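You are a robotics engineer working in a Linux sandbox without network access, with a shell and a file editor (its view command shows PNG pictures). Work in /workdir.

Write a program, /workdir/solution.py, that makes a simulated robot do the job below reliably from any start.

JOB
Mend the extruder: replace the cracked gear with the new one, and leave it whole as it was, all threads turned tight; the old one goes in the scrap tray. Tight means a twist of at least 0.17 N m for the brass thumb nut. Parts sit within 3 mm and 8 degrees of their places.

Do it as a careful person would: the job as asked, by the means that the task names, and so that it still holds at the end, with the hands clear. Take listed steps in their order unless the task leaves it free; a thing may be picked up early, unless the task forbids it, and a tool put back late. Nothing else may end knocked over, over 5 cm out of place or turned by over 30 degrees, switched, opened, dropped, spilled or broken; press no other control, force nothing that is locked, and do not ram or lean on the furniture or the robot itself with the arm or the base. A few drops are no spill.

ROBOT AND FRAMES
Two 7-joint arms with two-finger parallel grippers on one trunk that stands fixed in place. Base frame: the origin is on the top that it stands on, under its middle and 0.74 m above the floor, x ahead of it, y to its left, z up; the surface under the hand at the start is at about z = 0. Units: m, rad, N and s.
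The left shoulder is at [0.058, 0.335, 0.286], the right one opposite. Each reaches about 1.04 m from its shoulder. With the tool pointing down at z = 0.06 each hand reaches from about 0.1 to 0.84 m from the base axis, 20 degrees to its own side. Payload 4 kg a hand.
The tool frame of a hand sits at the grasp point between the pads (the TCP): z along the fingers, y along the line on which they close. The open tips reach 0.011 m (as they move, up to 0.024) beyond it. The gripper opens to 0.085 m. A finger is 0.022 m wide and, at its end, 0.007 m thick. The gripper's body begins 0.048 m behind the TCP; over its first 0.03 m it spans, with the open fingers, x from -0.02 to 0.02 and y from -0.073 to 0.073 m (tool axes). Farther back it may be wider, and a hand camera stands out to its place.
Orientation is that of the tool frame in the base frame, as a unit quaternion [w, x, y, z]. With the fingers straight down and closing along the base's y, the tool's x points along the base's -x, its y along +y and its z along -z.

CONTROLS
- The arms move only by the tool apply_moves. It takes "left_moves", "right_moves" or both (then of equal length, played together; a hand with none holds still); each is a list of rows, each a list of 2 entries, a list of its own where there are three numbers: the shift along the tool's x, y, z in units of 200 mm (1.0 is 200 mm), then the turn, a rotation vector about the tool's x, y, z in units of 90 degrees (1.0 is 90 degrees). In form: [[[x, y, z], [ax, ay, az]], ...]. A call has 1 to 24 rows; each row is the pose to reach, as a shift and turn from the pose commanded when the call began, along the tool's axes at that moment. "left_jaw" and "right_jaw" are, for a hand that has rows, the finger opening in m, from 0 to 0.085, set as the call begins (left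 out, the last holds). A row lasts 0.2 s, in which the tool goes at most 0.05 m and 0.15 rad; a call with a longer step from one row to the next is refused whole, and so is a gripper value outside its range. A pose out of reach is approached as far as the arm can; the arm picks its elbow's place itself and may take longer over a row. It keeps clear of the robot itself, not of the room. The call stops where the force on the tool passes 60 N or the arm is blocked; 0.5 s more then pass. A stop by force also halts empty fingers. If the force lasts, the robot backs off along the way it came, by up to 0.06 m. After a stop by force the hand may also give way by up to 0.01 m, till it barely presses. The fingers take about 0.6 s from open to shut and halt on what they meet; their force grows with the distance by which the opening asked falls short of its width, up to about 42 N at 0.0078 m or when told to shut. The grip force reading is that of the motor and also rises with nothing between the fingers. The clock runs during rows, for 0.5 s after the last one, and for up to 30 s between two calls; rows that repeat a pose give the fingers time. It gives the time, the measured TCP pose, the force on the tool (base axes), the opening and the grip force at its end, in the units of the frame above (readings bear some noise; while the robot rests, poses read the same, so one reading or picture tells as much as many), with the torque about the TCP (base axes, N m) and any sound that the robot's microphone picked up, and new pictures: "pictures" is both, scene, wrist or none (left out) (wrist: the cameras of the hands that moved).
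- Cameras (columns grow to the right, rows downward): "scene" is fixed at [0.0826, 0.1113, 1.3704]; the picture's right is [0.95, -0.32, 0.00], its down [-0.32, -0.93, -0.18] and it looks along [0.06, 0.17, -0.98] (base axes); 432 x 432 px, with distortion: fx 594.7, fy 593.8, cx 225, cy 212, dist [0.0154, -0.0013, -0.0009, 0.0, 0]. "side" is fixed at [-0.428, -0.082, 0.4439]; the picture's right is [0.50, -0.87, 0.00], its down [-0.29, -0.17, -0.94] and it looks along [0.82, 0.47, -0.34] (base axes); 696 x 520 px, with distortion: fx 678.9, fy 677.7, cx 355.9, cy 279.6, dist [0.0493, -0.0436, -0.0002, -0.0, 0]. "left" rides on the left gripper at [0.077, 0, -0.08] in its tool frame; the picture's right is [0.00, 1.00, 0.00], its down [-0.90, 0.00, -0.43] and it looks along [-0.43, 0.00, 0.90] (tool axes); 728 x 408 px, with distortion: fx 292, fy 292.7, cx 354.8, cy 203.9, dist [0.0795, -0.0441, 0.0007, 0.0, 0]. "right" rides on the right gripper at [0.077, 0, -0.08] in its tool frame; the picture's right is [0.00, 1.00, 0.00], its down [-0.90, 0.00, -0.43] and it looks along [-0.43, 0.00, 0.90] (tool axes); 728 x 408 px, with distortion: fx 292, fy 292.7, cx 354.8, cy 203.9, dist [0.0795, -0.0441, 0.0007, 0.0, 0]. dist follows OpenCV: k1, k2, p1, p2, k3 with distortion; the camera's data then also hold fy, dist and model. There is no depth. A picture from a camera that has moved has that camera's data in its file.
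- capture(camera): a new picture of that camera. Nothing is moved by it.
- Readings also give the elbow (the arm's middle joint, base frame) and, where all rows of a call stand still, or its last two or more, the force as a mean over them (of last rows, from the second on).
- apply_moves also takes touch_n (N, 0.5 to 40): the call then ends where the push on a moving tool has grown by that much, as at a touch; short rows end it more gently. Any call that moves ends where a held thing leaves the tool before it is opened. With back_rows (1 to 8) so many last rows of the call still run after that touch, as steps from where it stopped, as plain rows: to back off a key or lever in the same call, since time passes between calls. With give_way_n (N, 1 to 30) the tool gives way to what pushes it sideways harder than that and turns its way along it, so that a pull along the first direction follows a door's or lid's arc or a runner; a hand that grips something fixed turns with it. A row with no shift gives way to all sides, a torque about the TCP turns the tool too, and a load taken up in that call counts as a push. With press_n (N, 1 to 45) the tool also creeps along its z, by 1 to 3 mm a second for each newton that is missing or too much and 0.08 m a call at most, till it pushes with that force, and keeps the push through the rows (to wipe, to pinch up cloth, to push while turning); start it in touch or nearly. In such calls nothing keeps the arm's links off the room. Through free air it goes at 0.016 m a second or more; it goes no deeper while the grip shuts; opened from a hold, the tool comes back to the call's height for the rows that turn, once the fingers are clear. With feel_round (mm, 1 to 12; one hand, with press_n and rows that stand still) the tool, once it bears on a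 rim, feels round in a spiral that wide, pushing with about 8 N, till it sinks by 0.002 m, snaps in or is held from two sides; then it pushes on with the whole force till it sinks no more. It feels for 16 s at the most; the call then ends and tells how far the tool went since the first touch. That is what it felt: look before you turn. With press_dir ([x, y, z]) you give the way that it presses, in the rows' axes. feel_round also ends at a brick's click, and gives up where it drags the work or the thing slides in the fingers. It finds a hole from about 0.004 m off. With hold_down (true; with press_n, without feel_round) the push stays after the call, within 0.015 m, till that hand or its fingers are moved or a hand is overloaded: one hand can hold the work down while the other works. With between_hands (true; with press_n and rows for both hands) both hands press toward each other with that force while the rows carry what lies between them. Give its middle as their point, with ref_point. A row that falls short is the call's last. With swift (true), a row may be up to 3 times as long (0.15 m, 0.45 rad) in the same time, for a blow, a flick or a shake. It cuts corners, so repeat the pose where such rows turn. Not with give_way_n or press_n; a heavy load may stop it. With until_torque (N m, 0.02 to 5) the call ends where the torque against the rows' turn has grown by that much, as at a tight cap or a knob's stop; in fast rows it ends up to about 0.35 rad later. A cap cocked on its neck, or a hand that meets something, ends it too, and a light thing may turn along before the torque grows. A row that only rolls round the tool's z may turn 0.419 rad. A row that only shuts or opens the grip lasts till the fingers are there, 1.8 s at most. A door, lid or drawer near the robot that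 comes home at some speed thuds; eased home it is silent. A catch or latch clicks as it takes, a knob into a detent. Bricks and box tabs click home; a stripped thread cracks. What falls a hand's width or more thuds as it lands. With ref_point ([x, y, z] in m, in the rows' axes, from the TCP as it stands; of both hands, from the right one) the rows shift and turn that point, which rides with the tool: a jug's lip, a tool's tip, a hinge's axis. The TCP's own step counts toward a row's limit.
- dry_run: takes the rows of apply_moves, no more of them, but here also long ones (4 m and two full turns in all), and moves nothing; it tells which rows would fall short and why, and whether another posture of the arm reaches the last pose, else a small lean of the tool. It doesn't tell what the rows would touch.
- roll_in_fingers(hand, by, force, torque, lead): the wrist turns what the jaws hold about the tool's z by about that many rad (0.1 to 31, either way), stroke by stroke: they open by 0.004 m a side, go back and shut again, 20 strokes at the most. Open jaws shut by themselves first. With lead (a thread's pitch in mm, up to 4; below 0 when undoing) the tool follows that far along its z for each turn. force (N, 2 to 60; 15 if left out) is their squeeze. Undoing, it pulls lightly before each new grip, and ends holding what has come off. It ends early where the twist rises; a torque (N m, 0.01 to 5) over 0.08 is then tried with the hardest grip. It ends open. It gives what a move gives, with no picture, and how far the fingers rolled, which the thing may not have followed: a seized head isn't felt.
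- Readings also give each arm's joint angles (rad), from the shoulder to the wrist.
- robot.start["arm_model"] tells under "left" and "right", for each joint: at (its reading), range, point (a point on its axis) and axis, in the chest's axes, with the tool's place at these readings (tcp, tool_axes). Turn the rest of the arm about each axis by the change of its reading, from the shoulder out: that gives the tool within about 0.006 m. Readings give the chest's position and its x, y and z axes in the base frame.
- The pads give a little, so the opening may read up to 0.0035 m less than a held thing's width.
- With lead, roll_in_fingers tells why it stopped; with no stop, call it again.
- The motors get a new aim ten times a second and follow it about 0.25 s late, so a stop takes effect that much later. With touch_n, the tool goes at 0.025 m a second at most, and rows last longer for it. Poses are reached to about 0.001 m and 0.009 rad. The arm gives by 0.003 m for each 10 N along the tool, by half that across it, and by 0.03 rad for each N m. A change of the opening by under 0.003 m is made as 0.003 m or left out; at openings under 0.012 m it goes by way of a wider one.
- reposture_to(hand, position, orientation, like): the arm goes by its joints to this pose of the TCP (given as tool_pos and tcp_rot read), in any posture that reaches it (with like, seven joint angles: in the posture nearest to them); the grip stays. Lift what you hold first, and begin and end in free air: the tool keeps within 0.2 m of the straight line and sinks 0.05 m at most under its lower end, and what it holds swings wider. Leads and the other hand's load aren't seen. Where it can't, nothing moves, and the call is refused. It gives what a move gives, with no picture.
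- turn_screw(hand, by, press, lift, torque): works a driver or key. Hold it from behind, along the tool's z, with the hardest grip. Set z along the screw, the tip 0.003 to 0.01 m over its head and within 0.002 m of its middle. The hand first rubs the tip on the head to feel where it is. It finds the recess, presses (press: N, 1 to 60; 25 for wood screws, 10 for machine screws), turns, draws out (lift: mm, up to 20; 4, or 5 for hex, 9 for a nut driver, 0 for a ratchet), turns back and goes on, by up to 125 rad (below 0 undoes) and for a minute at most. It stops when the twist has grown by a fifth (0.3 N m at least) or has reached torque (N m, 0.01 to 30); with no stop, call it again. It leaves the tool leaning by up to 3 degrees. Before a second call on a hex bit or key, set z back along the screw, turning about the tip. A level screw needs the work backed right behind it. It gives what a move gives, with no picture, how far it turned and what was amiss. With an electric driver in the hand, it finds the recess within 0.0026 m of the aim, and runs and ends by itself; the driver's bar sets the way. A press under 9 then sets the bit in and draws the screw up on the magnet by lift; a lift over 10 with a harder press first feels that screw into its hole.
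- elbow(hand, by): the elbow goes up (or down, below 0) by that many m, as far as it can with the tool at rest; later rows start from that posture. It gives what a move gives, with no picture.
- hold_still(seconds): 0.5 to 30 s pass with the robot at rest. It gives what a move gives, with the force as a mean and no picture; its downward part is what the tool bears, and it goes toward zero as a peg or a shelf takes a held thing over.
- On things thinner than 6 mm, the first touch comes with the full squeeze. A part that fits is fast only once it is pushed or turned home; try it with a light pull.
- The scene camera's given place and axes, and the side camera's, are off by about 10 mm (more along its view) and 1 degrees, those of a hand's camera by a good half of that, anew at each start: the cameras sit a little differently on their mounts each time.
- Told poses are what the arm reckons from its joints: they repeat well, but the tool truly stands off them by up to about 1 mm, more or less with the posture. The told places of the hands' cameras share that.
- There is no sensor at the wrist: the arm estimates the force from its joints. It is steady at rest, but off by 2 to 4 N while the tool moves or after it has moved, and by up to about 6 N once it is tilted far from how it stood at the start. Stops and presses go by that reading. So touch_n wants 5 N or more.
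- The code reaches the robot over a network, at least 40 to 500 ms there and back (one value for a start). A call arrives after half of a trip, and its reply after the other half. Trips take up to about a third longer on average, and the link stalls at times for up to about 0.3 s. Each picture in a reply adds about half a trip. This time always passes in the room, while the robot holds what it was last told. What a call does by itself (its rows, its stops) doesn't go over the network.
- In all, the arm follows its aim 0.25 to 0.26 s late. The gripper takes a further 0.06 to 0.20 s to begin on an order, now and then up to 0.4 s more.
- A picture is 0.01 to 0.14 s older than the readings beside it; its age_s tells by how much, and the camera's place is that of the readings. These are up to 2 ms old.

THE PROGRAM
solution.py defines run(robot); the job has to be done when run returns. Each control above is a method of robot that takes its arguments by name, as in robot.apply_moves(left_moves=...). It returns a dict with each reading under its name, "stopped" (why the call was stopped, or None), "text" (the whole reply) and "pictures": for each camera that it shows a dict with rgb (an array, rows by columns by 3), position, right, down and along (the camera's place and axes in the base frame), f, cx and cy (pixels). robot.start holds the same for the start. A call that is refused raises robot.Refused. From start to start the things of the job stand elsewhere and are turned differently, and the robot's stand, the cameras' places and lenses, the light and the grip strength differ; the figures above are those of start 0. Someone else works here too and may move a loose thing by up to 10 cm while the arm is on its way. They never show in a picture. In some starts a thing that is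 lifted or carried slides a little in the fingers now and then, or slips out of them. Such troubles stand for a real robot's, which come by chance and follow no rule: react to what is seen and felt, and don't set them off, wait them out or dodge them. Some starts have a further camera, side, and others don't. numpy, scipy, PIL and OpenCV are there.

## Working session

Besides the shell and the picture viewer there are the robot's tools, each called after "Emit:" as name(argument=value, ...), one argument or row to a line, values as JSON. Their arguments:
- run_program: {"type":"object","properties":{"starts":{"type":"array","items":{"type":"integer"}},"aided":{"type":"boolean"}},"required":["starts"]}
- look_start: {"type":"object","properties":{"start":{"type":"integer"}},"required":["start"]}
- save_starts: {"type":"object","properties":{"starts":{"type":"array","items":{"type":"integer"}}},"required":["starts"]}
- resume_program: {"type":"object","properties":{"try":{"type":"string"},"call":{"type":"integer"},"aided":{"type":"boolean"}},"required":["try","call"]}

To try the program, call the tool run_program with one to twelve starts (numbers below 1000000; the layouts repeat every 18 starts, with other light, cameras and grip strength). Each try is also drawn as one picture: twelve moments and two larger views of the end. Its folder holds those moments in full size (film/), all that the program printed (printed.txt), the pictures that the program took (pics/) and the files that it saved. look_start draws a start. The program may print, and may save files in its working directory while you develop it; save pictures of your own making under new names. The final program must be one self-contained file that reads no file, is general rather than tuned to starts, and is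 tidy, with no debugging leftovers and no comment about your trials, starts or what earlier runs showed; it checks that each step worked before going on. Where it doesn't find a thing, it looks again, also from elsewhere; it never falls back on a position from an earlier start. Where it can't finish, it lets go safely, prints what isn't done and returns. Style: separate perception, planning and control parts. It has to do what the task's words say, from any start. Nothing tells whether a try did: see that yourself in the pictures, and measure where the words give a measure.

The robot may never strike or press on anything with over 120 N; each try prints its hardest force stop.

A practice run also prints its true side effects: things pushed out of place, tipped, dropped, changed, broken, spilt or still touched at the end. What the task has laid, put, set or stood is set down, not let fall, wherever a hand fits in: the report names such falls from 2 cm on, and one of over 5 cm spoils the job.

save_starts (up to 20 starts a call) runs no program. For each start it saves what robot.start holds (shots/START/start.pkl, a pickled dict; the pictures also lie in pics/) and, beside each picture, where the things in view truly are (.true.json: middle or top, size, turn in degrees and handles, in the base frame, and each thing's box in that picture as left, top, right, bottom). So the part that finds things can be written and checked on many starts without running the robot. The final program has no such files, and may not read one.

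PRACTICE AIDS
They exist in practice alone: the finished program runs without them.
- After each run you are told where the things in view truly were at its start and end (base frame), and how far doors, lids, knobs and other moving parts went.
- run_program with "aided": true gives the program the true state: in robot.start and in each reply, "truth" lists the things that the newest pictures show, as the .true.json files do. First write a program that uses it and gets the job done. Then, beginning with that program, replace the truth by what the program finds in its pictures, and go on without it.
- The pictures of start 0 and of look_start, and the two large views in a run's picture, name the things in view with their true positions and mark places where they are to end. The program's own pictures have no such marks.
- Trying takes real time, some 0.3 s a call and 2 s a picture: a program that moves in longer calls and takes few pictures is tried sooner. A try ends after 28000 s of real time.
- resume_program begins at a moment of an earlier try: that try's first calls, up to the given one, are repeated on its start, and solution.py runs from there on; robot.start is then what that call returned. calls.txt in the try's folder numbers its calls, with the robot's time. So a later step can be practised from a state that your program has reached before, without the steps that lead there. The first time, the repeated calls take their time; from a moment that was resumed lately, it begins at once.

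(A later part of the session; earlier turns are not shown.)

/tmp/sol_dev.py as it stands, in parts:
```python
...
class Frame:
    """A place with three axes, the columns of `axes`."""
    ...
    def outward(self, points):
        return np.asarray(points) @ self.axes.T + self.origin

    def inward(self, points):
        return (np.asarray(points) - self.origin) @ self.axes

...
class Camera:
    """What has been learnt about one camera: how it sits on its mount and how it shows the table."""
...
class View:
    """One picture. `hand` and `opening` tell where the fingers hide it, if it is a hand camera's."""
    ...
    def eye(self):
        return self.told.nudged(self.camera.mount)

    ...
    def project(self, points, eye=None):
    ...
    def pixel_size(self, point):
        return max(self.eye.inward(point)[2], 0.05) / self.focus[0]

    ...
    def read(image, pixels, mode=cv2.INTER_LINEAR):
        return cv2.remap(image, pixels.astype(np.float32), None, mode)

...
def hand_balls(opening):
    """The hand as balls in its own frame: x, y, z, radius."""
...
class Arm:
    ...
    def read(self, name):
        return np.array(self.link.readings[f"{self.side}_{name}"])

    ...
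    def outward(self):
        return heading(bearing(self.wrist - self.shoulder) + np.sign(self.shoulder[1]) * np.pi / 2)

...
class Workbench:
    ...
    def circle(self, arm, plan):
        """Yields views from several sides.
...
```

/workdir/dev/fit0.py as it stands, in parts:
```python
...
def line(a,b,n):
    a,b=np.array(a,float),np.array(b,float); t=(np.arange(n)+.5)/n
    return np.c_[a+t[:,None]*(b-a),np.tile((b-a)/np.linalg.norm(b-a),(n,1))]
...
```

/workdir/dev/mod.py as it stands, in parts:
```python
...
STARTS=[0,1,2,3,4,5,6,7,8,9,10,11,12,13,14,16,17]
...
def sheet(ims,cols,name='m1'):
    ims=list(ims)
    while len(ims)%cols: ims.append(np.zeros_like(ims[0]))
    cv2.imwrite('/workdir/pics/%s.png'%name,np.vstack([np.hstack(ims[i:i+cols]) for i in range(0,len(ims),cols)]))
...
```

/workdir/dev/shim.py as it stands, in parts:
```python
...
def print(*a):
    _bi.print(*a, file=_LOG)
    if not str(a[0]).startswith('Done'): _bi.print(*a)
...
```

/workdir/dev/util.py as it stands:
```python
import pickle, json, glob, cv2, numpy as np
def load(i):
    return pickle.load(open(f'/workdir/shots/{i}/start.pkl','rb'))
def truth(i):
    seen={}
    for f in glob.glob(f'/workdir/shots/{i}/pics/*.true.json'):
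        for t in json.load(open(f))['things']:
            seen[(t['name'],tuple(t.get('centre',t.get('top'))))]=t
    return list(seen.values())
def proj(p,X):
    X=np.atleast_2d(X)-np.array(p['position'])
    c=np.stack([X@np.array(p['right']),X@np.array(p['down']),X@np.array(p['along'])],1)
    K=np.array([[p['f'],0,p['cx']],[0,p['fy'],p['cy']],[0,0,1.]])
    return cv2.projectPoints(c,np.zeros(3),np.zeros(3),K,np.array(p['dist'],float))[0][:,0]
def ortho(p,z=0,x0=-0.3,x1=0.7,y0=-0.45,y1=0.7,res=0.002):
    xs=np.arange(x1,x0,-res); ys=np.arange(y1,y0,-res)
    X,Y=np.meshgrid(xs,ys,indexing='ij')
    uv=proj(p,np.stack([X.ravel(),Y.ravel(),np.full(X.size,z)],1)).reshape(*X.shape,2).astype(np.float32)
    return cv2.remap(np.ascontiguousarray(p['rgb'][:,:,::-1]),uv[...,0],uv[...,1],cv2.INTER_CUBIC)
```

```bash
cd /workdir && cat src/p7_job.py
```

```text
# =============================================================================
# Control: turning a nut
# =============================================================================

MOST_TWIST = 0.55
"""The twist, in N m, at which tightening ends even if the pads do not slide."""
LIGHT_GRIP = NUT.width - 0.002
PULL = 0.003


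class Winder:
    """Turns a nut on its stud, stroke by stroke. `base` follows the middle of the nut's underside."""

    def __init__(self, arm, stroke, base):
        self.arm, self.stroke, self.base = arm, stroke, base
        self.thread = 0.0

    @property
    def width(self):
        return self.stroke.high - self.stroke.low

    @property
    def middle(self):
        return (self.stroke.low + self.stroke.high) / 2

    def stance(self, yaw, rise=0.0):
        return grip_stance(NUT, self.base + rise * UP, yaw, self.stroke.lean)

    def arc(self, start, end, rise=0.0, step=None):
        """The stances that take the fingers round the nut from one yaw to another."""
        count = int(abs(end - start) / (step or (0.14 if abs(self.stroke.lean) > DEGREE else 0.4))) + 1
        return [self.stance(start + share * (end - start), share * rise) for share in np.arange(1, count + 1) / count]

    def try_out(self):
        """Narrows the stroke to what the arm can do, with a margin; returns whether enough is left."""
        margin, middle = 5 * DEGREE, self.middle
        ends = [self.stroke.low - margin, self.stroke.high + margin]
        for k, lift in itertools.product((0, 1), (0, 0.018)):
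            stances = raised(np.array([self.stance(middle), *self.arc(middle, ends[k], step=5 * DEGREE)]), lift)
            short = self.arm.first_shortfall(stances)
            ends[k] = stances[-1 if short is None else max(short - 1, 0), 3]
        self.stroke.low, self.stroke.high = ends[0] + margin, ends[1] - margin
        return self.width > 1.5 * FLUTE

    def come_down(self):
        for _ in range(3):
            if self.arm.descend(self.stance(self.middle)) < 0.002:
                return
            self.arm.go([self.stance(self.middle, 0.02)])
        raise Trouble("the fingers do not get round the nut")

    def play(self, stances, jaw, **options):
        """Plays a stroke. If the arm does not get to its end, later ones are shorter."""
        stopped = self.arm.move(stances, jaw, **options) or ""
        reached = self.arm.stance[3]
        if not stopped and stances[-1][3] > reached + 3 * DEGREE:
            self.stroke.high = reached - 2 * DEGREE
        if not stopped and stances[-1][3] < reached - 3 * DEGREE:
            self.stroke.low = reached + 2 * DEGREE
        if "passed its limit" in stopped or self.width < FLUTE:
            raise Blocked("the fingers could not go round the nut")
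        return stopped

    def swing(self, yaw):
        """Lets go of the nut and turns the open fingers round it."""
        here = self.arm.aim[3]
        self.play([self.stance(here)] * 3 + self.arc(here, yaw), NUT.width + FINGER_ROOM, strained=True)
        end = self.stance(np.clip(yaw, self.stroke.low, self.stroke.high))
        if not self.arm.is_at(end, 0.002):
            self.arm.go([end])

    def wind(self, sense, jaw, pull=False):
        """One stroke: off if `sense` is 1, on if it is -1. Returns whether the nut then follows a light pull."""
        self.swing(self.stroke.low if sense > 0 else self.stroke.high)
        start, end = (self.stroke.low, self.stroke.high)[::sense]
        rise = np.clip(self.base[2] + PITCH * (end - start) / FULL_TURN, NUT_TIGHT, NUT_LOOSE + 0.001) - self.base[2]
        stances = [self.stance(start)] * 3 + self.arc(start, end, rise) + [self.stance(end, rise + PULL)] * 2 * pull
        self.play(stances, jaw)
        if not self.arm.holds(NUT.width):
            self.arm.fumbled = True
            raise Dropped("the nut is not between the fingers")
        self.base = self.base + rise * UP
        return pull and stances[-1][2] - self.arm.stance[2] < PULL / 2

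    def unscrew(self, nut):
        """Turns the nut till it comes off, and lifts it clear. The first time, that tells its thread's length."""
        arm, turned = self.arm, 0.0
        self.come_down()
        while turned < 12 * FULL_TURN:
            turned += self.width
            if not self.wind(1, SHUT, pull=bool(turned + self.thread > 3 * FULL_TURN)):
                continue
            nut.frame = Frame.upright(self.base + PULL * UP)
            arm.take_measured(nut)
            known, self.thread = self.thread, self.thread or turned
            if arm.ease_up(0.009):
                arm.move(raised(np.array(self.arc(self.stroke.high, self.middle)), 0.012))
                arm.go([raised(arm.stance, 0.02)])
                return arm
            self.thread = known
            arm.release()
        raise Trouble("the nut does not come off")

    def catch(self):
        """Turns the loose nut till its thread holds against a pull; returns how far that surely has gone."""
        turned = 0.0
        for _ in range(int(6 * FULL_TURN / self.width)):
            turned += self.width
            if self.wind(-1, LIGHT_GRIP, pull=bool(turned > FULL_TURN)):
                self.base, turned = np.r_[self.base[:2], NUT_LOOSE], FULL_TURN / 2
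            elif turned > FULL_TURN:
                return turned
        raise Trouble("the nut does not catch on its thread")

    def screw_on(self):
        self.come_down()
        turned, stalls = self.catch(), 0
        while stalls < 2:
            if turned > self.thread + 4 * FULL_TURN:
                raise Trouble("the nut does not get tight")
            if not stalls:
                turned += self.width
                self.wind(-1, LIGHT_GRIP)
            if turned >= self.thread:
                stalls = stalls + 1 if self.tighten() else 0
        self.swing(self.middle)
        self.arm.go([raised(self.arm.stance, 0.03)])

    def tighten(self):
        """Turns the nut on by a flute and a half with the hardest grip, and returns whether it has stalled.

        These pads slide round the nut only at about 0.4 N m, so one that is seen to stand still is tight."""
        arm, start = self.arm, self.middle + 0.75 * FLUTE
        self.swing(start)
        before = arm.look()
        arm.set_jaw(SHUT)
        stances = self.arc(start, start - 1.5 * FLUTE, step=5 * DEGREE)
        stopped = self.play(stances, None, strained=True, until_torque=MOST_TWIST)
        gripped = arm.holds(NUT.width)
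        arm.set_jaw(NUT.width + FINGER_ROOM, strained=True)
        self.swing(start)
        return gripped and (stillness(before, arm.look(), self.base) > 0.5 or "torque" in stopped)


# =============================================================================
# Control: the repair
# =============================================================================

class Repair(Workbench):
    def __init__(self, robot):
        super().__init__(robot)
        self.worker = self.tray = self.new_gear = self.old_gear = self.bridge = None
        self.nuts, self.winders = [], {}

    def steps(self):
        return [("finding the parts", self.survey),
                ("taking the first nut off", lambda: self.take_nut_off(0)),
                ("taking the second nut off", lambda: self.take_nut_off(1)),
                ("taking the bridge off", self.take_bridge_off),
                ("scrapping the cracked gear", self.scrap_old_gear),
                ("fitting the new gear", self.fit_new_gear),
                ("fitting the bridge", self.fit_bridge),
                ("tightening the second nut", lambda: self.put_nut_on(1)),
                ("tightening the first nut", lambda: self.put_nut_on(0))]

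    def seat(self, x, z):
        return self.extruder.frame.nudged([x, 0, z, 0, 0, 0])

    def assembly(self):
        """The extruder and the parts that are on it."""
        return [thing for thing in self.standing() if thing is self.extruder or thing.frame.origin[2] > 0.03]

    # ---- finding the parts ----

    def survey(self):
        for arm in self.arms.values():
            arm.go([arm.rest])
        self.extruder = self.discover(EXTRUDER)
        for arm in self.arms.values():
            away = arm.shoulder - self.extruder.frame.origin
            if np.hypot(*away[:2]) < 0.35:
                arm.rest[:2] = (arm.shoulder + 0.48 * heading(np.clip(bearing(away), -np.pi / 2, np.pi / 2)))[:2]
        self.remap()
        arm = self.worker = self.nearest_arm(self.extruder.frame.origin)
        for _ in range(3):
            self.ready(arm)
            self.overview()
            view = self.look_at(arm, self.extruder.frame.origin, ABOVE_ALL)
            found = self.spot(view, self.extruder, (0.1,))
            if found is None:
                self.hunt(self.extruder)
                continue
            self.extruder.frame = Frame.upright(found.frame.origin * [1, 1, 0], found.frame.yaw)
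            self.overview()
            self.align_overhead()
            views = self.calibrate_on(arm, self.extruder, view, found)
            if views:
                break
        else:
            raise Trouble("the extruder could not be measured")
        self.align_overhead()
        self.new_gear = self.discover(NEW_GEAR)
        self.tray = self.discover(TRAY)
        self.remap()
        for view in views:
            self.planner.space.absorb(view, self.standing())
        self.nuts = [self.add(NUT, self.seat(x, NUT_TIGHT)) for x in STUD_X]
        self.bridge = self.add(BRIDGE, self.seat(0, PLATE_TOP))
        self.old_gear = self.add(OLD_GEAR, self.seat(SHAFT_X, GEAR_SEAT))

    def discover(self, part):
        frame = self.spot_from_above(self.overviews[::-1] or [self.overview()], part)
        if frame is None:
            sought = Thing(part, Frame.upright(BENCH_MIDDLE))
            if not self.hunt(sought):
                raise Trouble(f"the {part.name} is nowhere to be seen")
            frame = sought.frame
        return self.add(part, frame)

    def align_overhead(self):
        """Shifts the scene camera so that it shows the extruder where the hand's camera has found it."""
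        origin = self.extruder.frame.origin
        best = best_of(search(view, EXTRUDER, origin, 0.06) for view in self.overviews)
        if best.score > EXTRUDER.doubt:
            self.overhead.mount[:3] += self.overviews[0].told.axes.T @ (origin - best.frame.origin)
        self.remap()

    # ---- taking apart ----

    def take_off(self, thing, seat, lift, stow):
        """Lifts a part from its seat and stows it, again if it slips back. It ends standing on the table or in the tray."""
        for _ in range(6):
            try:
                arm = lift()
                if stow(arm) or self.spot(arm.look(), thing, (0.02,)):
                    return
            except (Dropped, Blocked):
                pass
            if not self.recover(thing, seat):
                return
        raise Trouble(f"the {thing.part.name} keeps slipping back")

    def lift_off(self, thing, grips):
        """Takes a part off its pins and returns the arm that holds it."""
        seat = thing.frame.origin
        for _ in range(4):
            arm, grip = self.hover(thing, grips)
            if not thing.part.long:
                found = search(arm.look(), thing.part, seat, 0.003, on_table=False)
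                thing.frame = Frame.upright(seat, found.frame.yaw)
            if not self.grasp(arm, thing, grip):
                continue
            top = raised(arm.stance, STUD_TOP + 0.015 - seat[2])
            if arm.ease_up(top[2] - arm.stance[2]):
                return arm
            arm.release()
            thing.frame = Frame.upright(seat, thing.frame.yaw)
            arm.go([top])
        raise Trouble(f"the {thing.part.name} does not come off")

    def reach_nut(self, index, z):
        """Brings the hand over a nut on its stud, and returns the winder for it."""
        arm, base = self.worker, self.seat(STUD_X[index], z).origin
        known = [self.winders[index]] if index in self.winders else []
        strokes = [] if known else self.unhindered().strokes(arm.side, base, self.assembly())[:6]
        for winder in known + [Winder(arm, stroke, base) for stroke in strokes]:
            winder.base = base
            low = winder.stance(winder.middle)
            try:
                self.travel(arm, raised(low, 0.03), NUT.width + FINGER_ROOM, then=[low])
            except Blocked:
                continue
            if known or winder.try_out():
                self.winders[index] = winder
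                return winder
        raise Trouble("no hand has room to turn the nut")

    def bridge_grips(self):
        return self.grips(BRIDGE, [(self.bridge.frame, self.assembly())], sides=[self.worker.side])

    def bridge_berth(self):
        """Points along the best place to put the bridge down, which the nuts are to leave free."""
        for grip in self.bridge_grips()[:1]:
            hold = Hold.plain(grip.side, BRIDGE, grip.lean, grip.yaws[0] - self.bridge.frame.yaw)
            found = self.planner.parking(self.bridge, [hold], self.extruder.frame.origin, grip.yaws[0])
            if found:
                return list(found[0].outward([(x, 0, 0) for x in (-0.05, 0, 0.05)]))
        return []

    def take_nut_off(self, index):
        nut, berth = self.nuts[index], self.bridge_berth()
        self.take_off(nut, self.seat(STUD_X[index], NUT_LOOSE),
                      lambda: self.reach_nut(index, nut.frame.origin[2]).unscrew(nut), lambda arm: self.park(arm, shun=berth))

    def take_bridge_off(self):
        self.take_off(self.bridge, self.bridge.frame, lambda: self.lift_off(self.bridge, self.bridge_grips()), self.park)

    def scrap_old_gear(self):
        try:
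            self.carry_to_tray()
        except Trouble:
            if not (self.old_gear.in_the_way and self.in_tray(self.old_gear.frame)):
                raise

    def carry_to_tray(self):
        gear, sides = self.old_gear, [self.worker.side]
        seat = (gear.frame, self.assembly())
        plain = self.grips(gear.part, [seat], sides=sides)
        direct = [grip for grip in self.grips(gear.part, [seat, self.tray_floor()], sides=sides)
                  if grip.cost < plain[0].cost + 4]

        def pass_on(arm):
            holds = [Hold.plain(grip.side, GEAR, grip.lean) for grip in self.grips(gear.part, [self.tray_floor()])[:1]]
            self.park(arm, holds, (self.extruder.frame.origin + self.tray.frame.origin) / 2)

        self.take_off(gear, gear.frame, lambda: self.lift_off(gear, direct or plain), self.put_in_tray if direct else pass_on)
        for _ in range(6):
            if self.in_tray(gear.frame):
                return
            try:
                arm, _ = self.fetch_for(gear, self.tray_floor(), np.pi)
                if self.put_in_tray(arm):
                    return
            except (Dropped, Blocked):
                pass
            self.recover(gear)
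        raise Trouble("the cracked gear is not in the tray")

    def tray_floor(self):
        return self.tray.frame.shifted(TRAY_FLOOR * UP), [self.tray, self.old_gear]

    def in_tray(self, frame):
        return bool((np.abs(self.tray.frame.inward(frame.origin)[:2]) < 0.035).all())

    def see_tray(self, arm):
        """Measures the tray's place anew; returns the view."""
        for _ in range(3):
            view = self.look_at(arm, self.tray.frame.origin, 0.2, ahead=0.03)
            if arm.load:
                view.paint(view.clear, Thing(arm.load.part, arm.frame.carry(arm.in_hand)).corners(0.003), 0)
            found = search(view, TRAY, self.tray.frame.origin, SHOVE, avoid=self.elsewhere(TRAY, self.tray))
            if found.score < 0.5:
                self.hunt(self.tray)
                continue
            before, self.tray.frame = self.tray.frame, fit(view, TRAY, found.frame, spans=(8, 5, 3, 2)).frame
            if level_distance(before.origin, found.frame.origin) < 0.04:
                return view
        raise Trouble("the scrap tray could not be measured")

    def put_in_tray(self, arm):
        """Stands the cracked gear in the tray, or else on the table; returns whether it is then seen in the tray."""
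        gear, lean = self.old_gear, arm.stance[4]
        try:
            self.see_tray(arm)
            floor, ignore = self.tray_floor()
            yaws = self.planner.yaws(arm.side, floor.origin)
            costs = self.planner.visit_cost(arm.side, grip_stance(GEAR, floor.origin, yaws, lean), GEAR.width, ignore)
            self.set_down(arm, floor.origin, yaws[np.argmin(costs + 0.1 * np.abs(yaws - arm.stance[3]))], lean)
        except Blocked:
            pass
        if arm.load:
            self.park(arm, near=self.tray.frame.origin)
            return False
        found = search(self.see_tray(arm), GEAR, self.tray_floor()[0].origin, 0.04, on_table=False)
        gear.frame = found.frame
        return found.score > GEAR.doubt and self.in_tray(found.frame)

    # ---- putting together ----

    def put_on(self, thing, seat, mouth, sink, yaw=None, leans=LEANS):
        """Brings a loose part onto its pins, whose tops are at `mouth`; `sink` works it down if it stops short."""
        depth = mouth - seat.origin[2]
        clear = max(depth + 0.012, EXTRUDER.size[2] + 0.015 - seat.origin[2])
        for attempt in range(8):
            try:
                arm, grip = self.fetch_for(thing, (seat, self.assembly()), DEGREE, sides=[self.worker.side], leans=leans)

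                def seated():
                    aim = grip.yaws[1] if yaw is None else yaw
                    if thing.part.long:
                        aim += wrap(seat.yaw + yaw_lead(arm.in_hand, grip.lean) - aim)
                    return placing_stance(arm.in_hand, seat.origin, aim)

                self.travel(arm, raised(seated(), clear), then=[seated()])
                if not arm.check_hold() and attempt % 3 < 2:
                    self.park(arm)
                    continue
                low = seated()
                arm.go([raised(low, depth + 0.006)])
                arm.descend(raised(low, -0.004))
                if not sink(arm, lambda: arm.stance[2] - low[2]) and arm.ease_up(low[2] + clear - arm.stance[2]):
                    self.park(arm)
                    continue
                arm.release()
                arm.go([raised(low, 0.03)])
                thing.frame = Frame.upright(seat.origin, thing.frame.yaw)
                if sits_at(arm.look(), thing.part, thing.frame):
                    return
            except (Dropped, Blocked):
                pass
            if self.recover(thing, seat):
                return
        raise Trouble(f"the {thing.part.name} does not go on")

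    @staticmethod
    def feel_down(arm, gap, enough=0.0018):
        for radius in (3, 5):
            if gap() > enough:
                arm.press([arm.stance] * 2, 8, feel_round=radius)
        return gap() <= enough

    def mesh(self, arm, gap):
        """Feels the gear onto its shaft, then turns it by a tooth or so, till it drops in beside the pinion."""
        if not self.feel_down(arm, gap, 0.012):
            return False
        sense = 1 if arm.stance[3] < self.planner.facing(arm.side, arm.stance) else -1
        for _ in range(7):
            if gap() < 0.0018:
                return True
            base = arm.frame.carry(arm.in_hand).origin
            turns = (1, 2, 3, 3, 3) if gap() > 0.007 else (0, 0, 0, 0, 0)
            arm.press([placing_stance(arm.in_hand, base, arm.stance[3] + sense * k * DEGREE) for k in turns], 5)
        return gap() < 0.0018

    def fit_new_gear(self):
        self.put_on(self.new_gear, self.seat(SHAFT_X, GEAR_SEAT), SHAFT_TOP, self.mesh)

    def fit_bridge(self):
        self.put_on(self.bridge, self.seat(0, PLATE_TOP), STUD_TOP, self.feel_down)

    def put_nut_on(self, index):
        nut, winder, seat = self.nuts[index], self.winders[index], self.seat(STUD_X[index], NUT_LOOSE)
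        on_stud = False
        for _ in range(3):
            if not on_stud:
                self.put_on(nut, seat, STUD_TOP, self.feel_down, winder.middle, [winder.stroke.lean])
            try:
                self.reach_nut(index, NUT_LOOSE).screw_on()
            except Dropped:
                on_stud = self.recover(nut, seat)
                continue
            nut.frame = self.seat(STUD_X[index], NUT_TIGHT)
            return
        raise Trouble("the nut does not stay on its stud")

    # ---- ending ----

    def stand_down(self):
        """Sets down whatever is held, and takes the hands away."""
        for arm in self.arms.values():
            try:
                if arm.load:
                    self.park(arm)
                elif arm.stance[2] < 0.125:
                    arm.set_jaw(max(arm.opening, NUT.width + FINGER_ROOM))
                    arm.go([raised(arm.stance, 0.03)])
                self.retire(arm)
            except Trouble as trouble:
                print(f"The {arm.side} hand stays where it is: {trouble}.")


def run(robot):
    repair = Repair(robot)
    steps = repair.steps()
    for done, (name, step) in enumerate(steps):
        try:
            step()
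        except Trouble as trouble:
            print(f"Stopped while {name}: {trouble}.")
            print("Not done: " + ", ".join(name for name, _ in steps[done:]) + ".")
            break
        print(f"Done: {name}.")
    repair.stand_down()
```

```bash
cd /workdir && cat dev/shim.py dev/drop.py dev/mod.py dev/ed.py; ls runs | tail -30
```

```text
# ---- dev shim ----
import pickle as _pickle, time as _time, sys as _sys, traceback as _tb
np.set_printoptions(precision=4, suppress=True, linewidth=200)
_S = dict(n=0, truth=[], pics=0, t0=_time.time())
import builtins as _bi
_LOG = open('log.txt', 'w', buffering=1)
def _log(*a):
    _bi.print(*a, file=_LOG)
    if str(a[0]).strip().split(' ')[0] in ('TROUBLE', 'SAMPLE', 'real', 'INJECT', 'REFUSED', 'VERDICT') and 'no way there' not in str(a): _bi.print(('(%d) ' % _S['n'] + ' '.join(map(str, a)).strip())[:150])
def print(*a):
    _bi.print(*a, file=_LOG)
    if not str(a[0]).startswith('Done'): _bi.print(*a)
def _note_truth(r):
    if r.get('truth') or r.get('pictures'): _S['truth'] = r.get('truth') or []
def _where():
    f = _sys._getframe(2); names = []
    while f and len(names) < 9:
        if f.f_code.co_name not in ('<lambda>', 'run', '_run', 'inner', '<module>', 'move', 'act', 'take_route', 'picture', '_look2', '_tno2', '_fs2', 'first_shortfall', 'first_miss', '_mv2', '_rec2'): names.append(f.f_code.co_name)
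        if f.f_code.co_name == 'run': break
        f = f.f_back
    return '<'.join(names[:3])
def _swing(r, h, R):
    sh = np.array([0.06, 0.33 if h == 'left' else -0.33, 0.286]); w = np.array(r[h + '_tool_pos']) - HAND_LENGTH * R[:, 2]
    return (np.array(r[h + '_elbow']) - sh) @ heading(bearing(w - sh) + np.pi / 2)
class _Robot:
    def __init__(s, r): s._r = r; s.start = r.start; s.Refused = r.Refused; _note_truth(r.start)
    def __getattr__(s, name):
        fn = getattr(s._r, name)
        def call(**k):
            try: r = fn(**k)
            except s.Refused as e:
                _log('REFUSED', name, e, _where()); raise
            _S['n'] += 1; _note_truth(r)
            if name == 'capture':
                _S['pics'] += 1; _S['pic'] = r
                _log('#%d capture %s %s' % (_S['n'], k['camera'], _where()))
            elif name == 'dry_run':
                if 'every row' not in r['text']: _log('#%d dry %s | %s' % (_S['n'], _where(), r['text'][:230].replace('\n', ' ')))
            else:
                h = k.get('hand') or ('left' if 'left_moves' in k else 'right')
                rows = k.get(h + '_moves', []); o = {a: b for a, b in k.items() if not a.endswith('_moves') and a != 'press_dir'}
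                q = r[h + '_tcp_rot']; R = Rotation.from_quat(np.roll(q, -1)).as_matrix(); st = stance_of(Frame(np.array(r[h + '_tool_pos']), R), 0)
                snd = [l for l in r['text'].split('\n') if 'sound' in l or 'heard' in l or 'sank' in l]
                _log('#%d t%.1f %s %s n%d %s p%s y%.1f l%.1f o%.4f g%.0f F%s q7 %.2f e%.2f %s %s' % (_S['n'], r['t'], h[0] if name == 'apply_moves' else name, _where(), len(rows), o or '', st[:3], st[3] / DEGREE, st[4] / DEGREE, r[h + '_opening'], r[h + '_gripper_force'], r[h + '_force'], r[h + '_joint angles'][6], _swing(r, h, R), ('STOP ' + r['stopped'].replace('stopped in ', '').replace(' (right hand)', '').split(';')[0].replace('the force on the tool changed by as much as was asked', 'touch')[:150]) if r['stopped'] else '', snd or ''))
            return r
        return call
_NAMES = {'thumb nut': 'brass thumb nut', 'new gear': 'gear', 'extruder': 'idler bridge'}
def _err(part, frame):
    names = ['gear', 'cracked gear'] if part is GEAR else [_NAMES.get(part.name, part.name)]
    c = frame.outward([0, 0, part.size[2] / 2 if part is not EXTRUDER else 0.055])
    ts = [t for t in _S['truth'] if t['name'] in names and 'centre' in t]
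    if not ts: return ''
    t = min(ts, key=lambda t: np.linalg.norm(c - t['centre']))
    return 'ERR %s yaw %.1f (true tilt %s)' % (((c - t['centre']) * 1000).round(1), wrap(frame.yaw - t['yaw'] * DEGREE, part.period or 1e-9) / DEGREE, t.get('tilt'))
_look = Arm.look
def _look2(self):
    v = _look(self); v.n, v.truth = _S['n'], _S['pic'].get('truth')
    _pickle.dump(dict(picture=_S['pic']['pictures'][self.side], truth=_S['pic'].get('truth'), hand=(v.hand.origin, v.hand.axes), opening=self.opening, mount=self.camera.mount.copy(), wood=self.camera.wood, calibrated=self.camera.calibrated,
                      in_hand=(self.in_hand.origin, self.in_hand.axes) if self.load else None, load=self.load.part.name if self.load else None), open('v%03d.pkl' % _S['n'], 'wb'))
    return v
Arm.look = _look2
_search, _locate, _lih, _calibrate, _fit = search, locate, locate_in_hand, Calibration.finish, fit
def search(view, part, centre, reach, *a, **k):
    r = _search(view, part, centre, reach, *a, **k); _log('   search', part.name, 'reach', reach, 'score %.2f' % r.score, r.frame.origin, _err(part, r.frame) if view.hand is None or part is TRAY else ''); return r
def locate(view, part, *a, **k):
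    r = _locate(view, part, *a, **k); _log('   locate', part.name, *(('%.2f' % r.score, r.frame.origin, _err(part, r.frame)) if r else ('NONE',))); return r
def locate_in_hand(view, part, in_hand):
    r = _lih(view, part, in_hand); ch = in_hand.relate(r.frame)
    _log('   in hand', part.name, '%.2f' % r.score, 'change', (ch.origin * 1000).round(1), 'tilt %.1f' % (ch.tilt / DEGREE), _err(part, view.hand.carry(r.frame))); return r
def _cal2(self):
    r = _calibrate(self); _log('   calibrate', r, len(self.views), (self.camera.mount * 1000).round(1), *((self.frame.origin, self.frame.yaw / DEGREE, _err(self.part, self.frame), np.round([share_on_edges(v, self.part, self.frame, e, 1.2) for v, e in self.edges.items()], 2)) if self.frame else ('NONE',))); return r
Calibration.finish = _cal2
def fit(view, part, frame, *a, **k):
    r = _fit(view, part, frame, *a, **k)
    if _sys._getframe(1).f_code.co_name in ('take_measured', 'sits_at'): _log('   ' + _sys._getframe(1).f_code.co_name, part.name, '%.2f' % r.score, 'moved', ((r.frame.origin - frame.origin) * 1000).round(1), 'in hand', (view.hand.inward(r.frame.origin) * 1000).round(1), _err(part, r.frame))
    return r
_still = stillness
def stillness(before, after, base):
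    r = _still(before, after, base)
    ys = [[t['yaw'] for t in v.truth or [] if 'nut' in t['name'] and level_distance(base, t['centre']) < 0.01] for v in (before, after)]
    _log('   still %.2f' % r, before.n, after.n, 'true', *ys); return r
_fs = Winder.try_out
def _fs2(self):
    r = _fs(self); s = self.stroke; _log('   stroke lean %.0f from %.0f to %.0f' % (s.lean / DEGREE, s.low / DEGREE, s.high / DEGREE)); return r
Winder.try_out = _fs2
_fp = find_posture
def find_posture(views, part, centres):
    r = _fp(views, part, centres)
    _log('   posture', part.name, '%.2f' % r.score, [v.n for v in views], r.frame.outward(part.middle), 'tilt %.0f' % (r.frame.tilt / DEGREE), 'low %.1f' % (1000 * part.lowest(r.frame)), _err(part, r.frame))
    _S.setdefault('post', []).append('%.2f/t%.0f/z%.0f' % (r.score, r.frame.tilt / DEGREE, 1000 * part.lowest(r.frame)))
    _pickle.dump(dict(views=[v.n for v in views], part=part.name, centres=centres), open('q%03d.pkl' % _S['n'], 'wb')); return r
_ti = Trouble.__init__
def _ti2(self, *a):
    Exception.__init__(self, *a); _log('   TROUBLE', type(self).__name__, *a)
Trouble.__init__ = _ti2
import gzip as _gzip, io as _io
_PARTS = {p.name: p for p in (NUT, GEAR, NEW_GEAR, OLD_GEAR, BRIDGE, EXTRUDER, TRAY)}
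_CLASSES = (Repair, Link, Arm, Planner, Space, Camera, View, Thing, Frame, Stroke, Grip, Winder)
def _freeze(o, seen):
    if isinstance(o, Part): return ('part', o.name)
    if isinstance(o, _CLASSES):
        if id(o) in seen: return ('ref', id(o))
        seen.add(id(o)); d = {k: v for k, v in o.__dict__.items() if k not in ('robot', 'readings', 'cells')}
        if isinstance(o, Space): d.update(depth=None, elbow_room=None)
        return ('obj', type(o).__name__, id(o), {k: _freeze(v, seen) for k, v in d.items()})
    if isinstance(o, list): return ('list', [_freeze(v, seen) for v in o])
    if isinstance(o, dict): return ('dict', {k: _freeze(v, seen) for k, v in o.items()})
    return ('raw', o)
def _thaw(f, made):
    if f[0] == 'part': return _PARTS[f[1]]
    if f[0] == 'ref': return made[f[1]]
    if f[0] == 'obj':
        cls = globals()[f[1]]; o = made[f[2]] = cls() if cls is Space else object.__new__(cls)
        for k, v in f[3].items(): o.__dict__[k] = _thaw(v, made)
        return o
    if f[0] == 'list': return [_thaw(v, made) for v in f[1]]
    if f[0] == 'dict': return {k: _thaw(v, made) for k, v in f[1].items()}
    return f[1]
RESUME = None
_steps, _init = Repair.steps, Repair.__init__
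def _init2(self, robot):
    if not RESUME: return _init(self, robot)
    f = _pickle.load(_gzip.open('/workdir/runs/%s/state%d.gz' % RESUME)); robot.start.setdefault('arm_model', {s: dict(point=[[0.06, y, -0.128]]) for s, y in (('left', .33), ('right', -.33))})
    _init(self, robot); made = {f[2]: self}
    for k, v in f[3].items(): self.__dict__[k] = _thaw(v, made)
    self.link.robot, self.link.readings = robot, robot.start
def _steps2(self):
    def wrapped(k, step):
        def inner():
            if RESUME and k < RESUME[1]: return
            _log('=== step %d begins after call %d' % (k, _S['n']))
            if k: _pickle.dump(_freeze(self, set()), _gzip.open('state%d.gz' % k, 'wb', compresslevel=1))
            step()
        return inner
    return [(name, wrapped(k, step)) for k, (name, step) in enumerate(_steps(self))]
Repair.steps, Repair.__init__ = _steps2, _init2
_run = run
def run(robot):
    try: _run(_Robot(robot))
    finally: _log('real %.0f s, cpu %.0f s, calls %d, pictures %d' % (_time.time() - _S['t0'], _time.process_time(), _S['n'], _S['pics']))
_tno = Repair.take_nut_off
def _tno2(self, index):
    if index == 0:
        _pickle.dump(dict(air=np.packbits(self.planner.space.air), bare=self.planner.space.bare, things=[(t.part.name, t.frame.origin, t.frame.yaw, t.in_the_way) for t in self.planner.things], mount=self.overhead.mount), open('space.pkl', 'wb'))
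    return _tno(self, index)
Repair.take_nut_off = _tno2

_rec = Workbench.recover
def _rec2(self, thing, seat=None):
    n = _S['n']; _S['post'] = []
    try:
        r = _rec(self, thing, seat); _log('VERDICT recovered', thing.part.name, 'from', n, 'on seat' if r else '', *_S['post']); return r
    except Trouble:
        _log('VERDICT LOST', thing.part.name, 'from', n, *_S['post']); raise
Workbench.recover = _rec2

# ---- injected drops ----
DROP_P = 0.22
_mv = Arm.move
def _mv2(self, stances, jaw=None, strained=False, **o):
    names = []; f = _sys._getframe(1)
    while f: names.append(f.f_code.co_name); f = f.f_back
    rng = _S.setdefault('rng', np.random.default_rng(int(_time.time() * 1000) % 100000))
    if self.load and names[0] == 'go' and _S.get('drops', 0) < 7 and rng.random() < (0.03 if 'recover' in names else DROP_P):
        _S['drops'] = _S.get('drops', 0) + 1
        k = rng.integers(1, len(stances) + 1); name = self.load.part.name; side = self.side
        here = self.stance if k == 1 else stances[k - 2]
        _mv(self, list(stances[:k - 1]) + [here + rng.uniform(0.5, 1) * (stances[k - 1] - here)], jaw)
        rot = rng.uniform(-1, 1, 3) * [0.3, 0.6, 0] * (rng.random() < 0.6)
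        rows = [[[0, 0, -0.1 * min(s * 3, 1) * bool(rot.any())], (rot * s / (np.pi / 2)).tolist()] for s in np.arange(1, 6) / 5]
        if self.link.first_shortfall(side, rows) is not None: rows = [[[0, 0, 0], [0, 0, 0]]]; rot = rot * 0
        back = self.stance
        self.link.act('apply_moves', **{side + '_moves': rows})
        _log('INJECT', name, self.frame.origin, (rot / DEGREE).round())
        for j in (self.held_width + 0.006, 0.0): self.link.act('apply_moves', **{side + '_moves': [[[0, 0, 0], [0, 0, 0]]], side + '_jaw': j})
        if rot.any(): self.link.act('apply_moves', **{side + '_moves': [[(np.array(r[0]) * s).tolist(), (np.array(r[1]) * s).tolist()] for r in rows_from(self.frame, [back]) for s in np.arange(1, 7) / 6]})
        return _mv(self, [back], 0.0)
    return _mv(self, stances, jaw, strained, **o)
Arm.move = _mv2
import glob,sys,types,pickle,json,time
sys.path.insert(0,'/workdir/dev')
from util import load,truth
src=''.join(open(f).read() for f in sorted(glob.glob('/workdir/src/p*.py')))
open('/tmp/sol_dev.py','w').write(src)
sys.path.insert(0,'/tmp'); sys.dont_write_bytecode=True
from sol_dev import *
import sol_dev
STARTS=[0,1,2,3,4,5,6,7,8,9,10,11,12,13,14,16,17]
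def tr(i):
    T={}
    for t in truth(i):
        if t['name']=='tray': T.setdefault('scrap tray',dict(centre=t['top'],yaw=t['yaw']))
        else: T[t['name']]=t
    return T
CAM_IN_TOOL=Frame(np.array([0.077,0,-0.08]),np.array([[0,1,0],[-0.903,0,-0.429],[-0.429,0,0.903]]).T)
def hand_of(pic):
    axes=Rotation.from_matrix(np.array([pic['right'],pic['down'],pic['along']],float).T).as_matrix()
    return Frame(np.array(pic['position']),axes).carry(CAM_IN_TOOL.inverse())
def draw(view,items,scale=2,crop=None):
    im=cv2.resize(np.clip(view.rgb,0,255).astype(np.uint8)[:,:,::-1],None,fx=scale,fy=scale,interpolation=cv2.INTER_CUBIC)
    m=cv2.resize(view.clear,None,fx=scale,fy=scale,interpolation=cv2.INTER_NEAREST)
    cs,_=cv2.findContours(1-m,cv2.RETR_LIST,cv2.CHAIN_APPROX_SIMPLE); cv2.drawContours(im,cs,-1,(0,255,0),1)
    for part,frame in items:
        for u in view.project(frame.outward(part.rims[:,:3])):
            cv2.circle(im,tuple(np.round((u+.5)*scale-.5).astype(int).tolist()),1,(255,0,0),-1)
    if crop: im=im[int(crop[1]*scale):int(crop[3]*scale),int(crop[0]*scale):int(crop[2]*scale)]
    return im
def sheet(ims,cols,name='m1'):
    ims=list(ims)
    while len(ims)%cols: ims.append(np.zeros_like(ims[0]))
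    cv2.imwrite('/workdir/pics/%s.png'%name,np.vstack([np.hstack(ims[i:i+cols]) for i in range(0,len(ims),cols)]))
def saved(run,n):
    d=pickle.load(open('/workdir/runs/%s/v%03d.pkl'%(run,int(n)),'rb')); cam=Camera(); cam.mount=d['mount']; cam.wood=d['wood']; cam.calibrated=d['calibrated']
    v=View(d['picture'],cam,Frame(*d['hand']),d['opening']); return v,d
import gzip
np.set_printoptions(precision=4,suppress=True,linewidth=200)
def thaw(run,step):
    parts={p.name:p for p in (NUT,GEAR,NEW_GEAR,OLD_GEAR,BRIDGE,EXTRUDER,TRAY)}; made={}
    def go(f):
        if f[0]=='part': return parts[f[1]]
        if f[0]=='ref': return made[f[1]]
        if f[0]=='obj':
            cls=getattr(sol_dev,f[1]); o=made[f[2]]=cls() if cls is Space else object.__new__(cls)
            for k,v in f[3].items(): o.__dict__[k]=go(v)
            return o
        if f[0]=='list': return [go(v) for v in f[1]]
        if f[0]=='dict': return {k:go(v) for k,v in f[1].items()}
        return f[1]
    return go(pickle.load(gzip.open('/workdir/runs/%s/state%d.gz'%(run,step))))
def wire(view,part,frame,size=200):
    c=view.project(frame.outward(part.middle)); h=int(part.radius*1.7/view.pixel_size(frame.origin))+4; k=size/(2*h)
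    M=np.float32([[k,0,size/2-k*c[0]],[0,k,size/2-k*c[1]]]); im=cv2.warpAffine(np.clip(view.rgb,0,255).astype(np.uint8)[:,:,::-1],M,(size,size),flags=cv2.INTER_CUBIC)
    hh=frame.inward(view.eye.origin)[2]
    for s in part.solids:
        for pts,col in ((s.corners,(255,0,0)),(s.mouths[int(hh>s.top)].reshape(-1,3),(0,0,255))):
            for u in view.project(frame.outward(pts)): cv2.circle(im,tuple(np.round((u-c)*k+size/2).astype(int).tolist()),1,col,-1)
    return im
def sub(s,old,new):
    assert s.count(old)==1,(s.count(old),old); return s.replace(old,new)
def span(s,a,b,new):
    i=s.index(a); j=s.index(b,i) if b else len(s); return s[:i]+new+s[j:]
import glob
class F:
    def __init__(f,k): f.p=glob.glob('/workdir/src/p%s_*.py'%k)[0] if isinstance(k,int) else k; f.s=open(f.p).read()
    def sub(f,a,b): f.s=sub(f.s,a,b); open(f.p,'w').write(f.s); return f
    def span(f,a,b,c): f.s=span(f.s,a,b,c); open(f.p,'w').write(f.s); return f
018_start14
018_start6
018_start7
019_start14
020_start14
021_start14
022_start12
023_start12
024_start1
024_start10
024_start11
024_start13
024_start16
024_start17
024_start2
024_start25
024_start3
024_start4
024_start8
024_start9
025_start1
025_start13
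025_start16
025_start4
026_start1
027_start10
027_start17
027_start7
027_start8
028_start17
```

```bash
cd /workdir && cat dev/util.py | head -40; ls shots/17 shots/17/pics; ls runs/028_start17 runs/028_start17/*/ | head -40; cat dev/t20.py; cat dev/t8.py
```

```text
import pickle, json, glob, cv2, numpy as np
def load(i):
    return pickle.load(open(f'/workdir/shots/{i}/start.pkl','rb'))
def truth(i):
    seen={}
    for f in glob.glob(f'/workdir/shots/{i}/pics/*.true.json'):
        for t in json.load(open(f))['things']:
            seen[(t['name'],tuple(t.get('centre',t.get('top'))))]=t
    return list(seen.values())
def proj(p,X):
    X=np.atleast_2d(X)-np.array(p['position'])
    c=np.stack([X@np.array(p['right']),X@np.array(p['down']),X@np.array(p['along'])],1)
    K=np.array([[p['f'],0,p['cx']],[0,p['fy'],p['cy']],[0,0,1.]])
    return cv2.projectPoints(c,np.zeros(3),np.zeros(3),K,np.array(p['dist'],float))[0][:,0]
def ortho(p,z=0,x0=-0.3,x1=0.7,y0=-0.45,y1=0.7,res=0.002):
    xs=np.arange(x1,x0,-res); ys=np.arange(y1,y0,-res)
    X,Y=np.meshgrid(xs,ys,indexing='ij')
    uv=proj(p,np.stack([X.ravel(),Y.ravel(),np.full(X.size,z)],1)).reshape(*X.shape,2).astype(np.float32)
    return cv2.remap(np.ascontiguousarray(p['rgb'][:,:,::-1]),uv[...,0],uv[...,1],cv2.INTER_CUBIC)
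shots/17:
pics
start.pkl

shots/17/pics:
000_left.json
000_left.png
000_left.true.json
000_right.json
000_right.png
000_right.true.json
000_scene.json
000_scene.png
000_scene.true.json
000_side.json
000_side.png
000_side.true.json
runs/028_start17:
calls.txt
film
film.png
log.txt
printed.txt
solution.py

runs/028_start17/film/:
00_0s.png
01_17s.png
02_32s.png
03_55s.png
04_81s.png
05_107s.png
06_123s.png
07_148s.png
08_178s.png
09_215s.png
10_244s.png
11_277s.png
from mod import *
def crop(view,c,radius,size=230):
    h=int(radius*1.7/view.pixel_size(c))+4; k=size/(2*h); c=view.project(c)
    M=np.float32([[k,0,size/2-k*c[0]],[0,k,size/2-k*c[1]]]); return cv2.warpAffine(np.clip(view.rgb,0,255).astype(np.uint8)[:,:,::-1],M,(size,size),flags=cv2.INTER_CUBIC)
if __name__=='__main__':
  ims=[]
  for run,ns in (('8',[166,171,176]),('8',[203,207,211]),('10',[201,204,208]),('10',[232,235,239]),('7',[283,287,292]),('7',[310,313,317])):
    for n in ns:
        v,d=saved('027_start'+run,n); t=[t for t in d['truth'] if t['name']=='cracked gear'][0]
        ims.append(crop(v,np.array(t['centre']),0.028))
  import re
  for l in open('/workdir/runs/027_start17/log.txt'):
    m=re.match(r'   posture cracked gear \S+ \[(.*?)\]',l)
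    if m:
        for n in eval(m[1]):
            v,d=saved('027_start17',n); t=[t for t in d['truth'] if t['name']=='cracked gear'][0]; print(t)
            ims.append(crop(v,np.array(t['centre']),0.028))
        break
  sheet(ims,6)
from mod import *
run=sys.argv[1]; d=pickle.load(open('/workdir/runs/%s/space.pkl'%run,'rb'))
P=Planner({'left':np.array([.06,.33,.286]),'right':np.array([.06,-.33,.286])})
P.space.air=np.unpackbits(d['air'])[:np.prod(Space.SHAPE)].reshape(Space.SHAPE).astype(bool); P.space.bare=d['bare']; P.space.refresh(P.body)
ims=[]
for k in (0,5,10,15,20,25):
    im=np.zeros(Space.SHAPE[:2]+(3,),np.uint8); im[P.space.depth[:,:,k]>0]=(120,120,120); im[P.space.depth[:,:,k]>0.04]=(200,200,200)
    if k==0: im[P.space.bare]=(120,170,220)
    im=cv2.resize(im[::-1,::-1],None,fx=3,fy=3,interpolation=cv2.INTER_NEAREST)
    for n,o,y,w in d['things']:
        c=(o-Space.LOW)/0.01; cv2.circle(im,(int((Space.SHAPE[1]-c[1]-.5)*3),int((Space.SHAPE[0]-c[0]-.5)*3)),3,(0,0,255),-1)
    ims.append(im)
sheet(ims,3)
```

```bash
cd /workdir && cat > dev/t21.py <<'E'
from mod import *
ims=[]
for i in STARTS:
    s=load(i)
    if 'side' not in s['pictures']: continue
    v=View(s['pictures']['side'],Camera())
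    for side in ('right','left'):
        f=Frame(np.array(s[side+'_tool_pos']),Rotation.from_quat(np.roll(s[side+'_tcp_rot'],-1)).as_matrix())
        c=f.outward([0,0,-0.1]); u=v.project(c)
        H,W=v.rgb.shape[:2]
        if not(40<u[0]<W-40 and 60<u[1]<H-40): continue
        size=400;h=0.15/v.pixel_size(c);k=size/(2*h)
        M=np.float32([[k,0,size/2-k*u[0]],[0,k,size/2-k*u[1]]]); im=cv2.warpAffine(np.clip(v.rgb,0,255).astype(np.uint8)[:,:,::-1],M,(size,size),flags=cv2.INTER_CUBIC)
        for b in hand_balls(0.085):
            p=f.outward(b[:3]); q=(v.project(p)-u)*k+size/2
            cv2.circle(im,tuple(np.round(q).astype(int).tolist()),int(b[3]/v.pixel_size(p)*k),(0,0,255),1)
        cv2.putText(im,'%d %s'%(i,side),(5,15),0,0.5,(0,255,0))
        ims.append(im)
sheet(ims[:12],4)
E
cd dev && python t21.py
```

```text
(no output)
```

View /workdir/pics/m1.png

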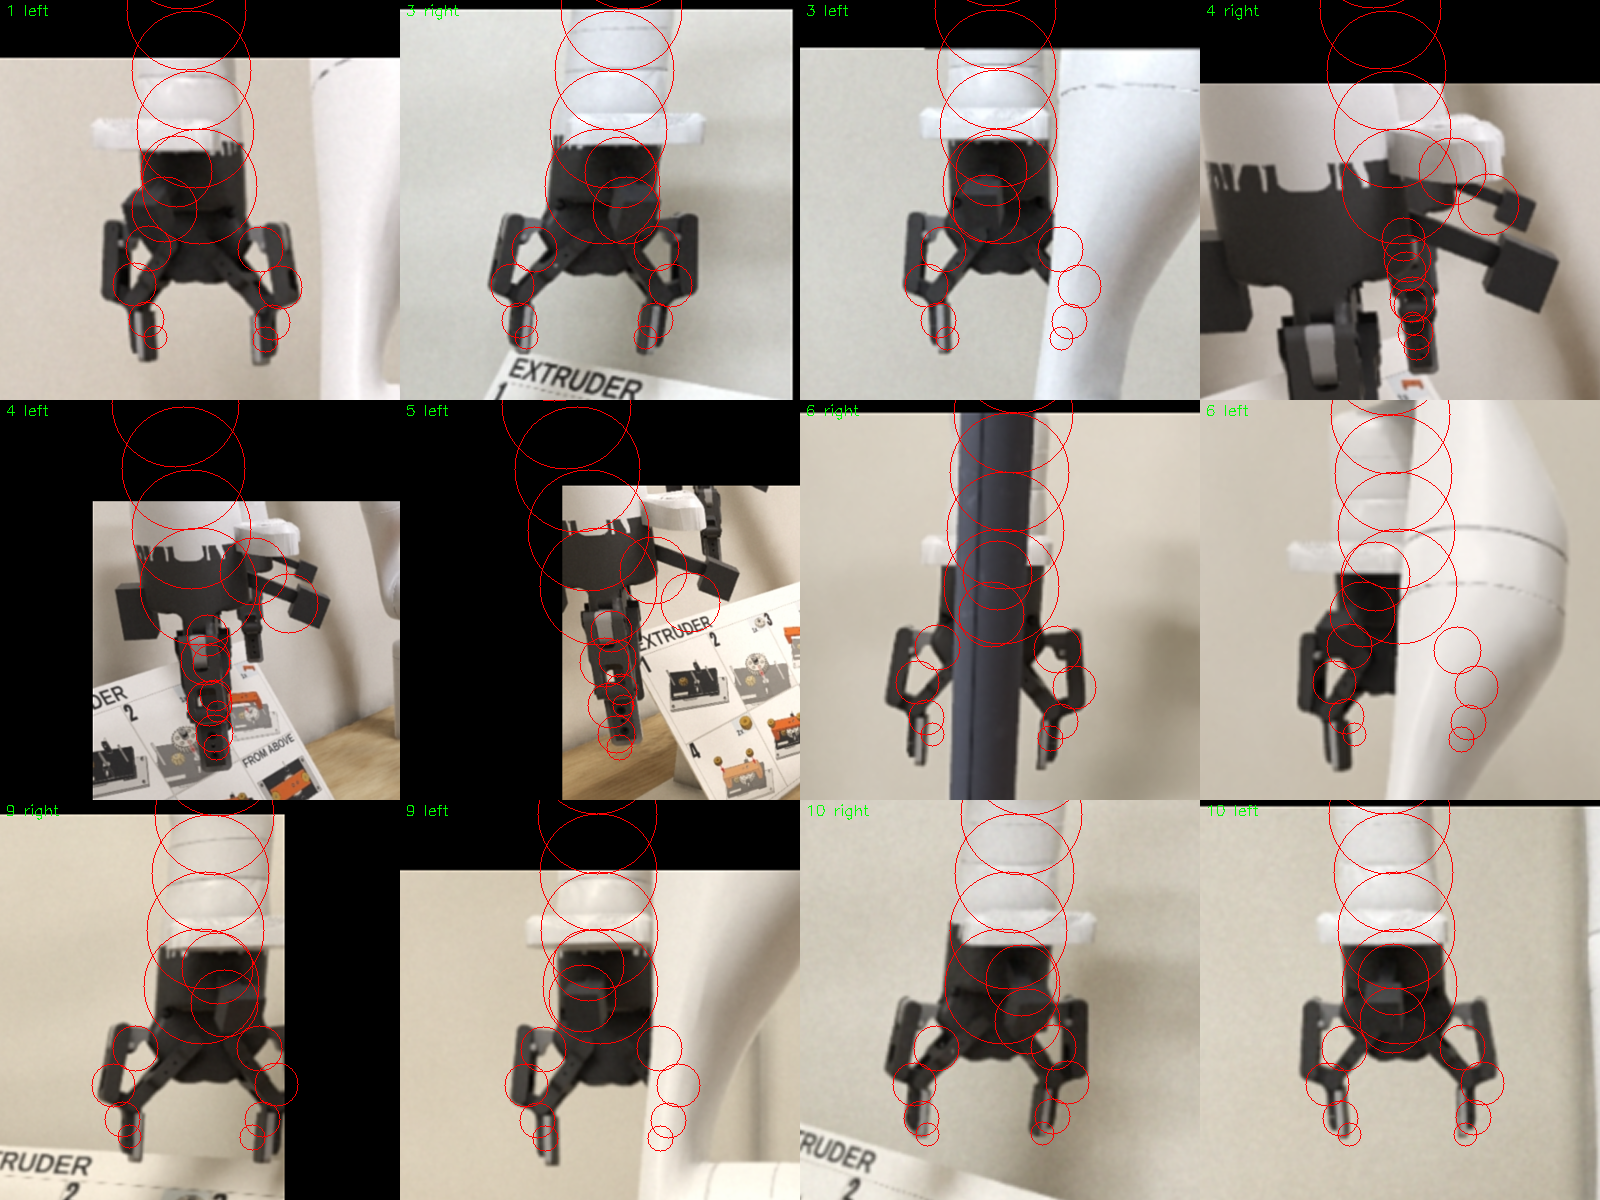

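```bash
cd /workdir && cat > dev/t22.py <<'E'
from mod import *
ims=[]
for i in STARTS:
    s=load(i)
    if 'side' not in s['pictures']: continue
    v=View(s['pictures']['side'],Camera())
    for side in ('right','left'):
        f=Frame(np.array(s[side+'_tool_pos']),Rotation.from_quat(np.roll(s[side+'_tcp_rot'],-1)).as_matrix())
        c=f.outward([0,0,-0.1]); u=v.project(c)
        H,W=v.rgb.shape[:2]
        if not(10<u[0]<W-10 and 20<u[1]<H-40): continue
        d=f.inward(v.eye.origin)-[0,0,-0.1]; ang=np.degrees(np.arctan2(d[1],d[0])); print(i,side,round(ang),np.linalg.norm(d).round(2))
        if abs(abs(ang)-90)>55: continue
        xs=np.arange(-0.13,0.13,0.0005); zs=np.arange(-0.22,0.04,0.0005)
        g=np.stack(np.meshgrid(xs,[0],zs,indexing='ij'),-1)[:,0].swapaxes(0,1)
        im=np.clip(v.read(v.rgb,v.project(f.outward(g)),cv2.INTER_CUBIC),0,255); im=(255*(im/255)**0.6).astype(np.uint8)[:,:,::-1].copy()
        for x in np.arange(-0.12,0.13,0.02): cv2.line(im,(int((x+0.13)/0.0005),0),(int((x+0.13)/0.0005),520),(0,0,255) if abs(x)<1e-6 else (0,200,0),1)
        for z in np.arange(-0.2,0.03,0.02): cv2.line(im,(0,int((z+0.22)/0.0005)),(520,int((z+0.22)/0.0005)),(0,0,255) if abs(z)<1e-6 or abs(z+0.1)<1e-6 else (0,200,0),1)
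        cv2.putText(im,'%d %s %d'%(i,side,ang),(5,15),0,0.5,(255,0,0))
        ims.append(im)
sheet(ims[:6],3)
E
cd dev && python t22.py
```

```text
0 right -6 0.81
1 left -23 1.15
3 right 16 1.03
3 left -9 1.02
4 right 91 1.03
4 left 87 0.57
5 left 85 0.53
6 right -5 1.26
6 left -25 1.49
7 right -135 0.65
7 left -116 1.05
8 right 5 0.91
8 left -26 1.05
9 right 14 0.99
9 left -11 1.02
10 right 18 1.27
10 left -6 1.23
11 right 4 1.16
11 left -23 1.25
12 right -2 1.22
12 left -19 1.34
13 right -1 1.27
13 left -23 1.46
14 right 86 1.14
17 right 12 1.18
17 left -13 1.24
```

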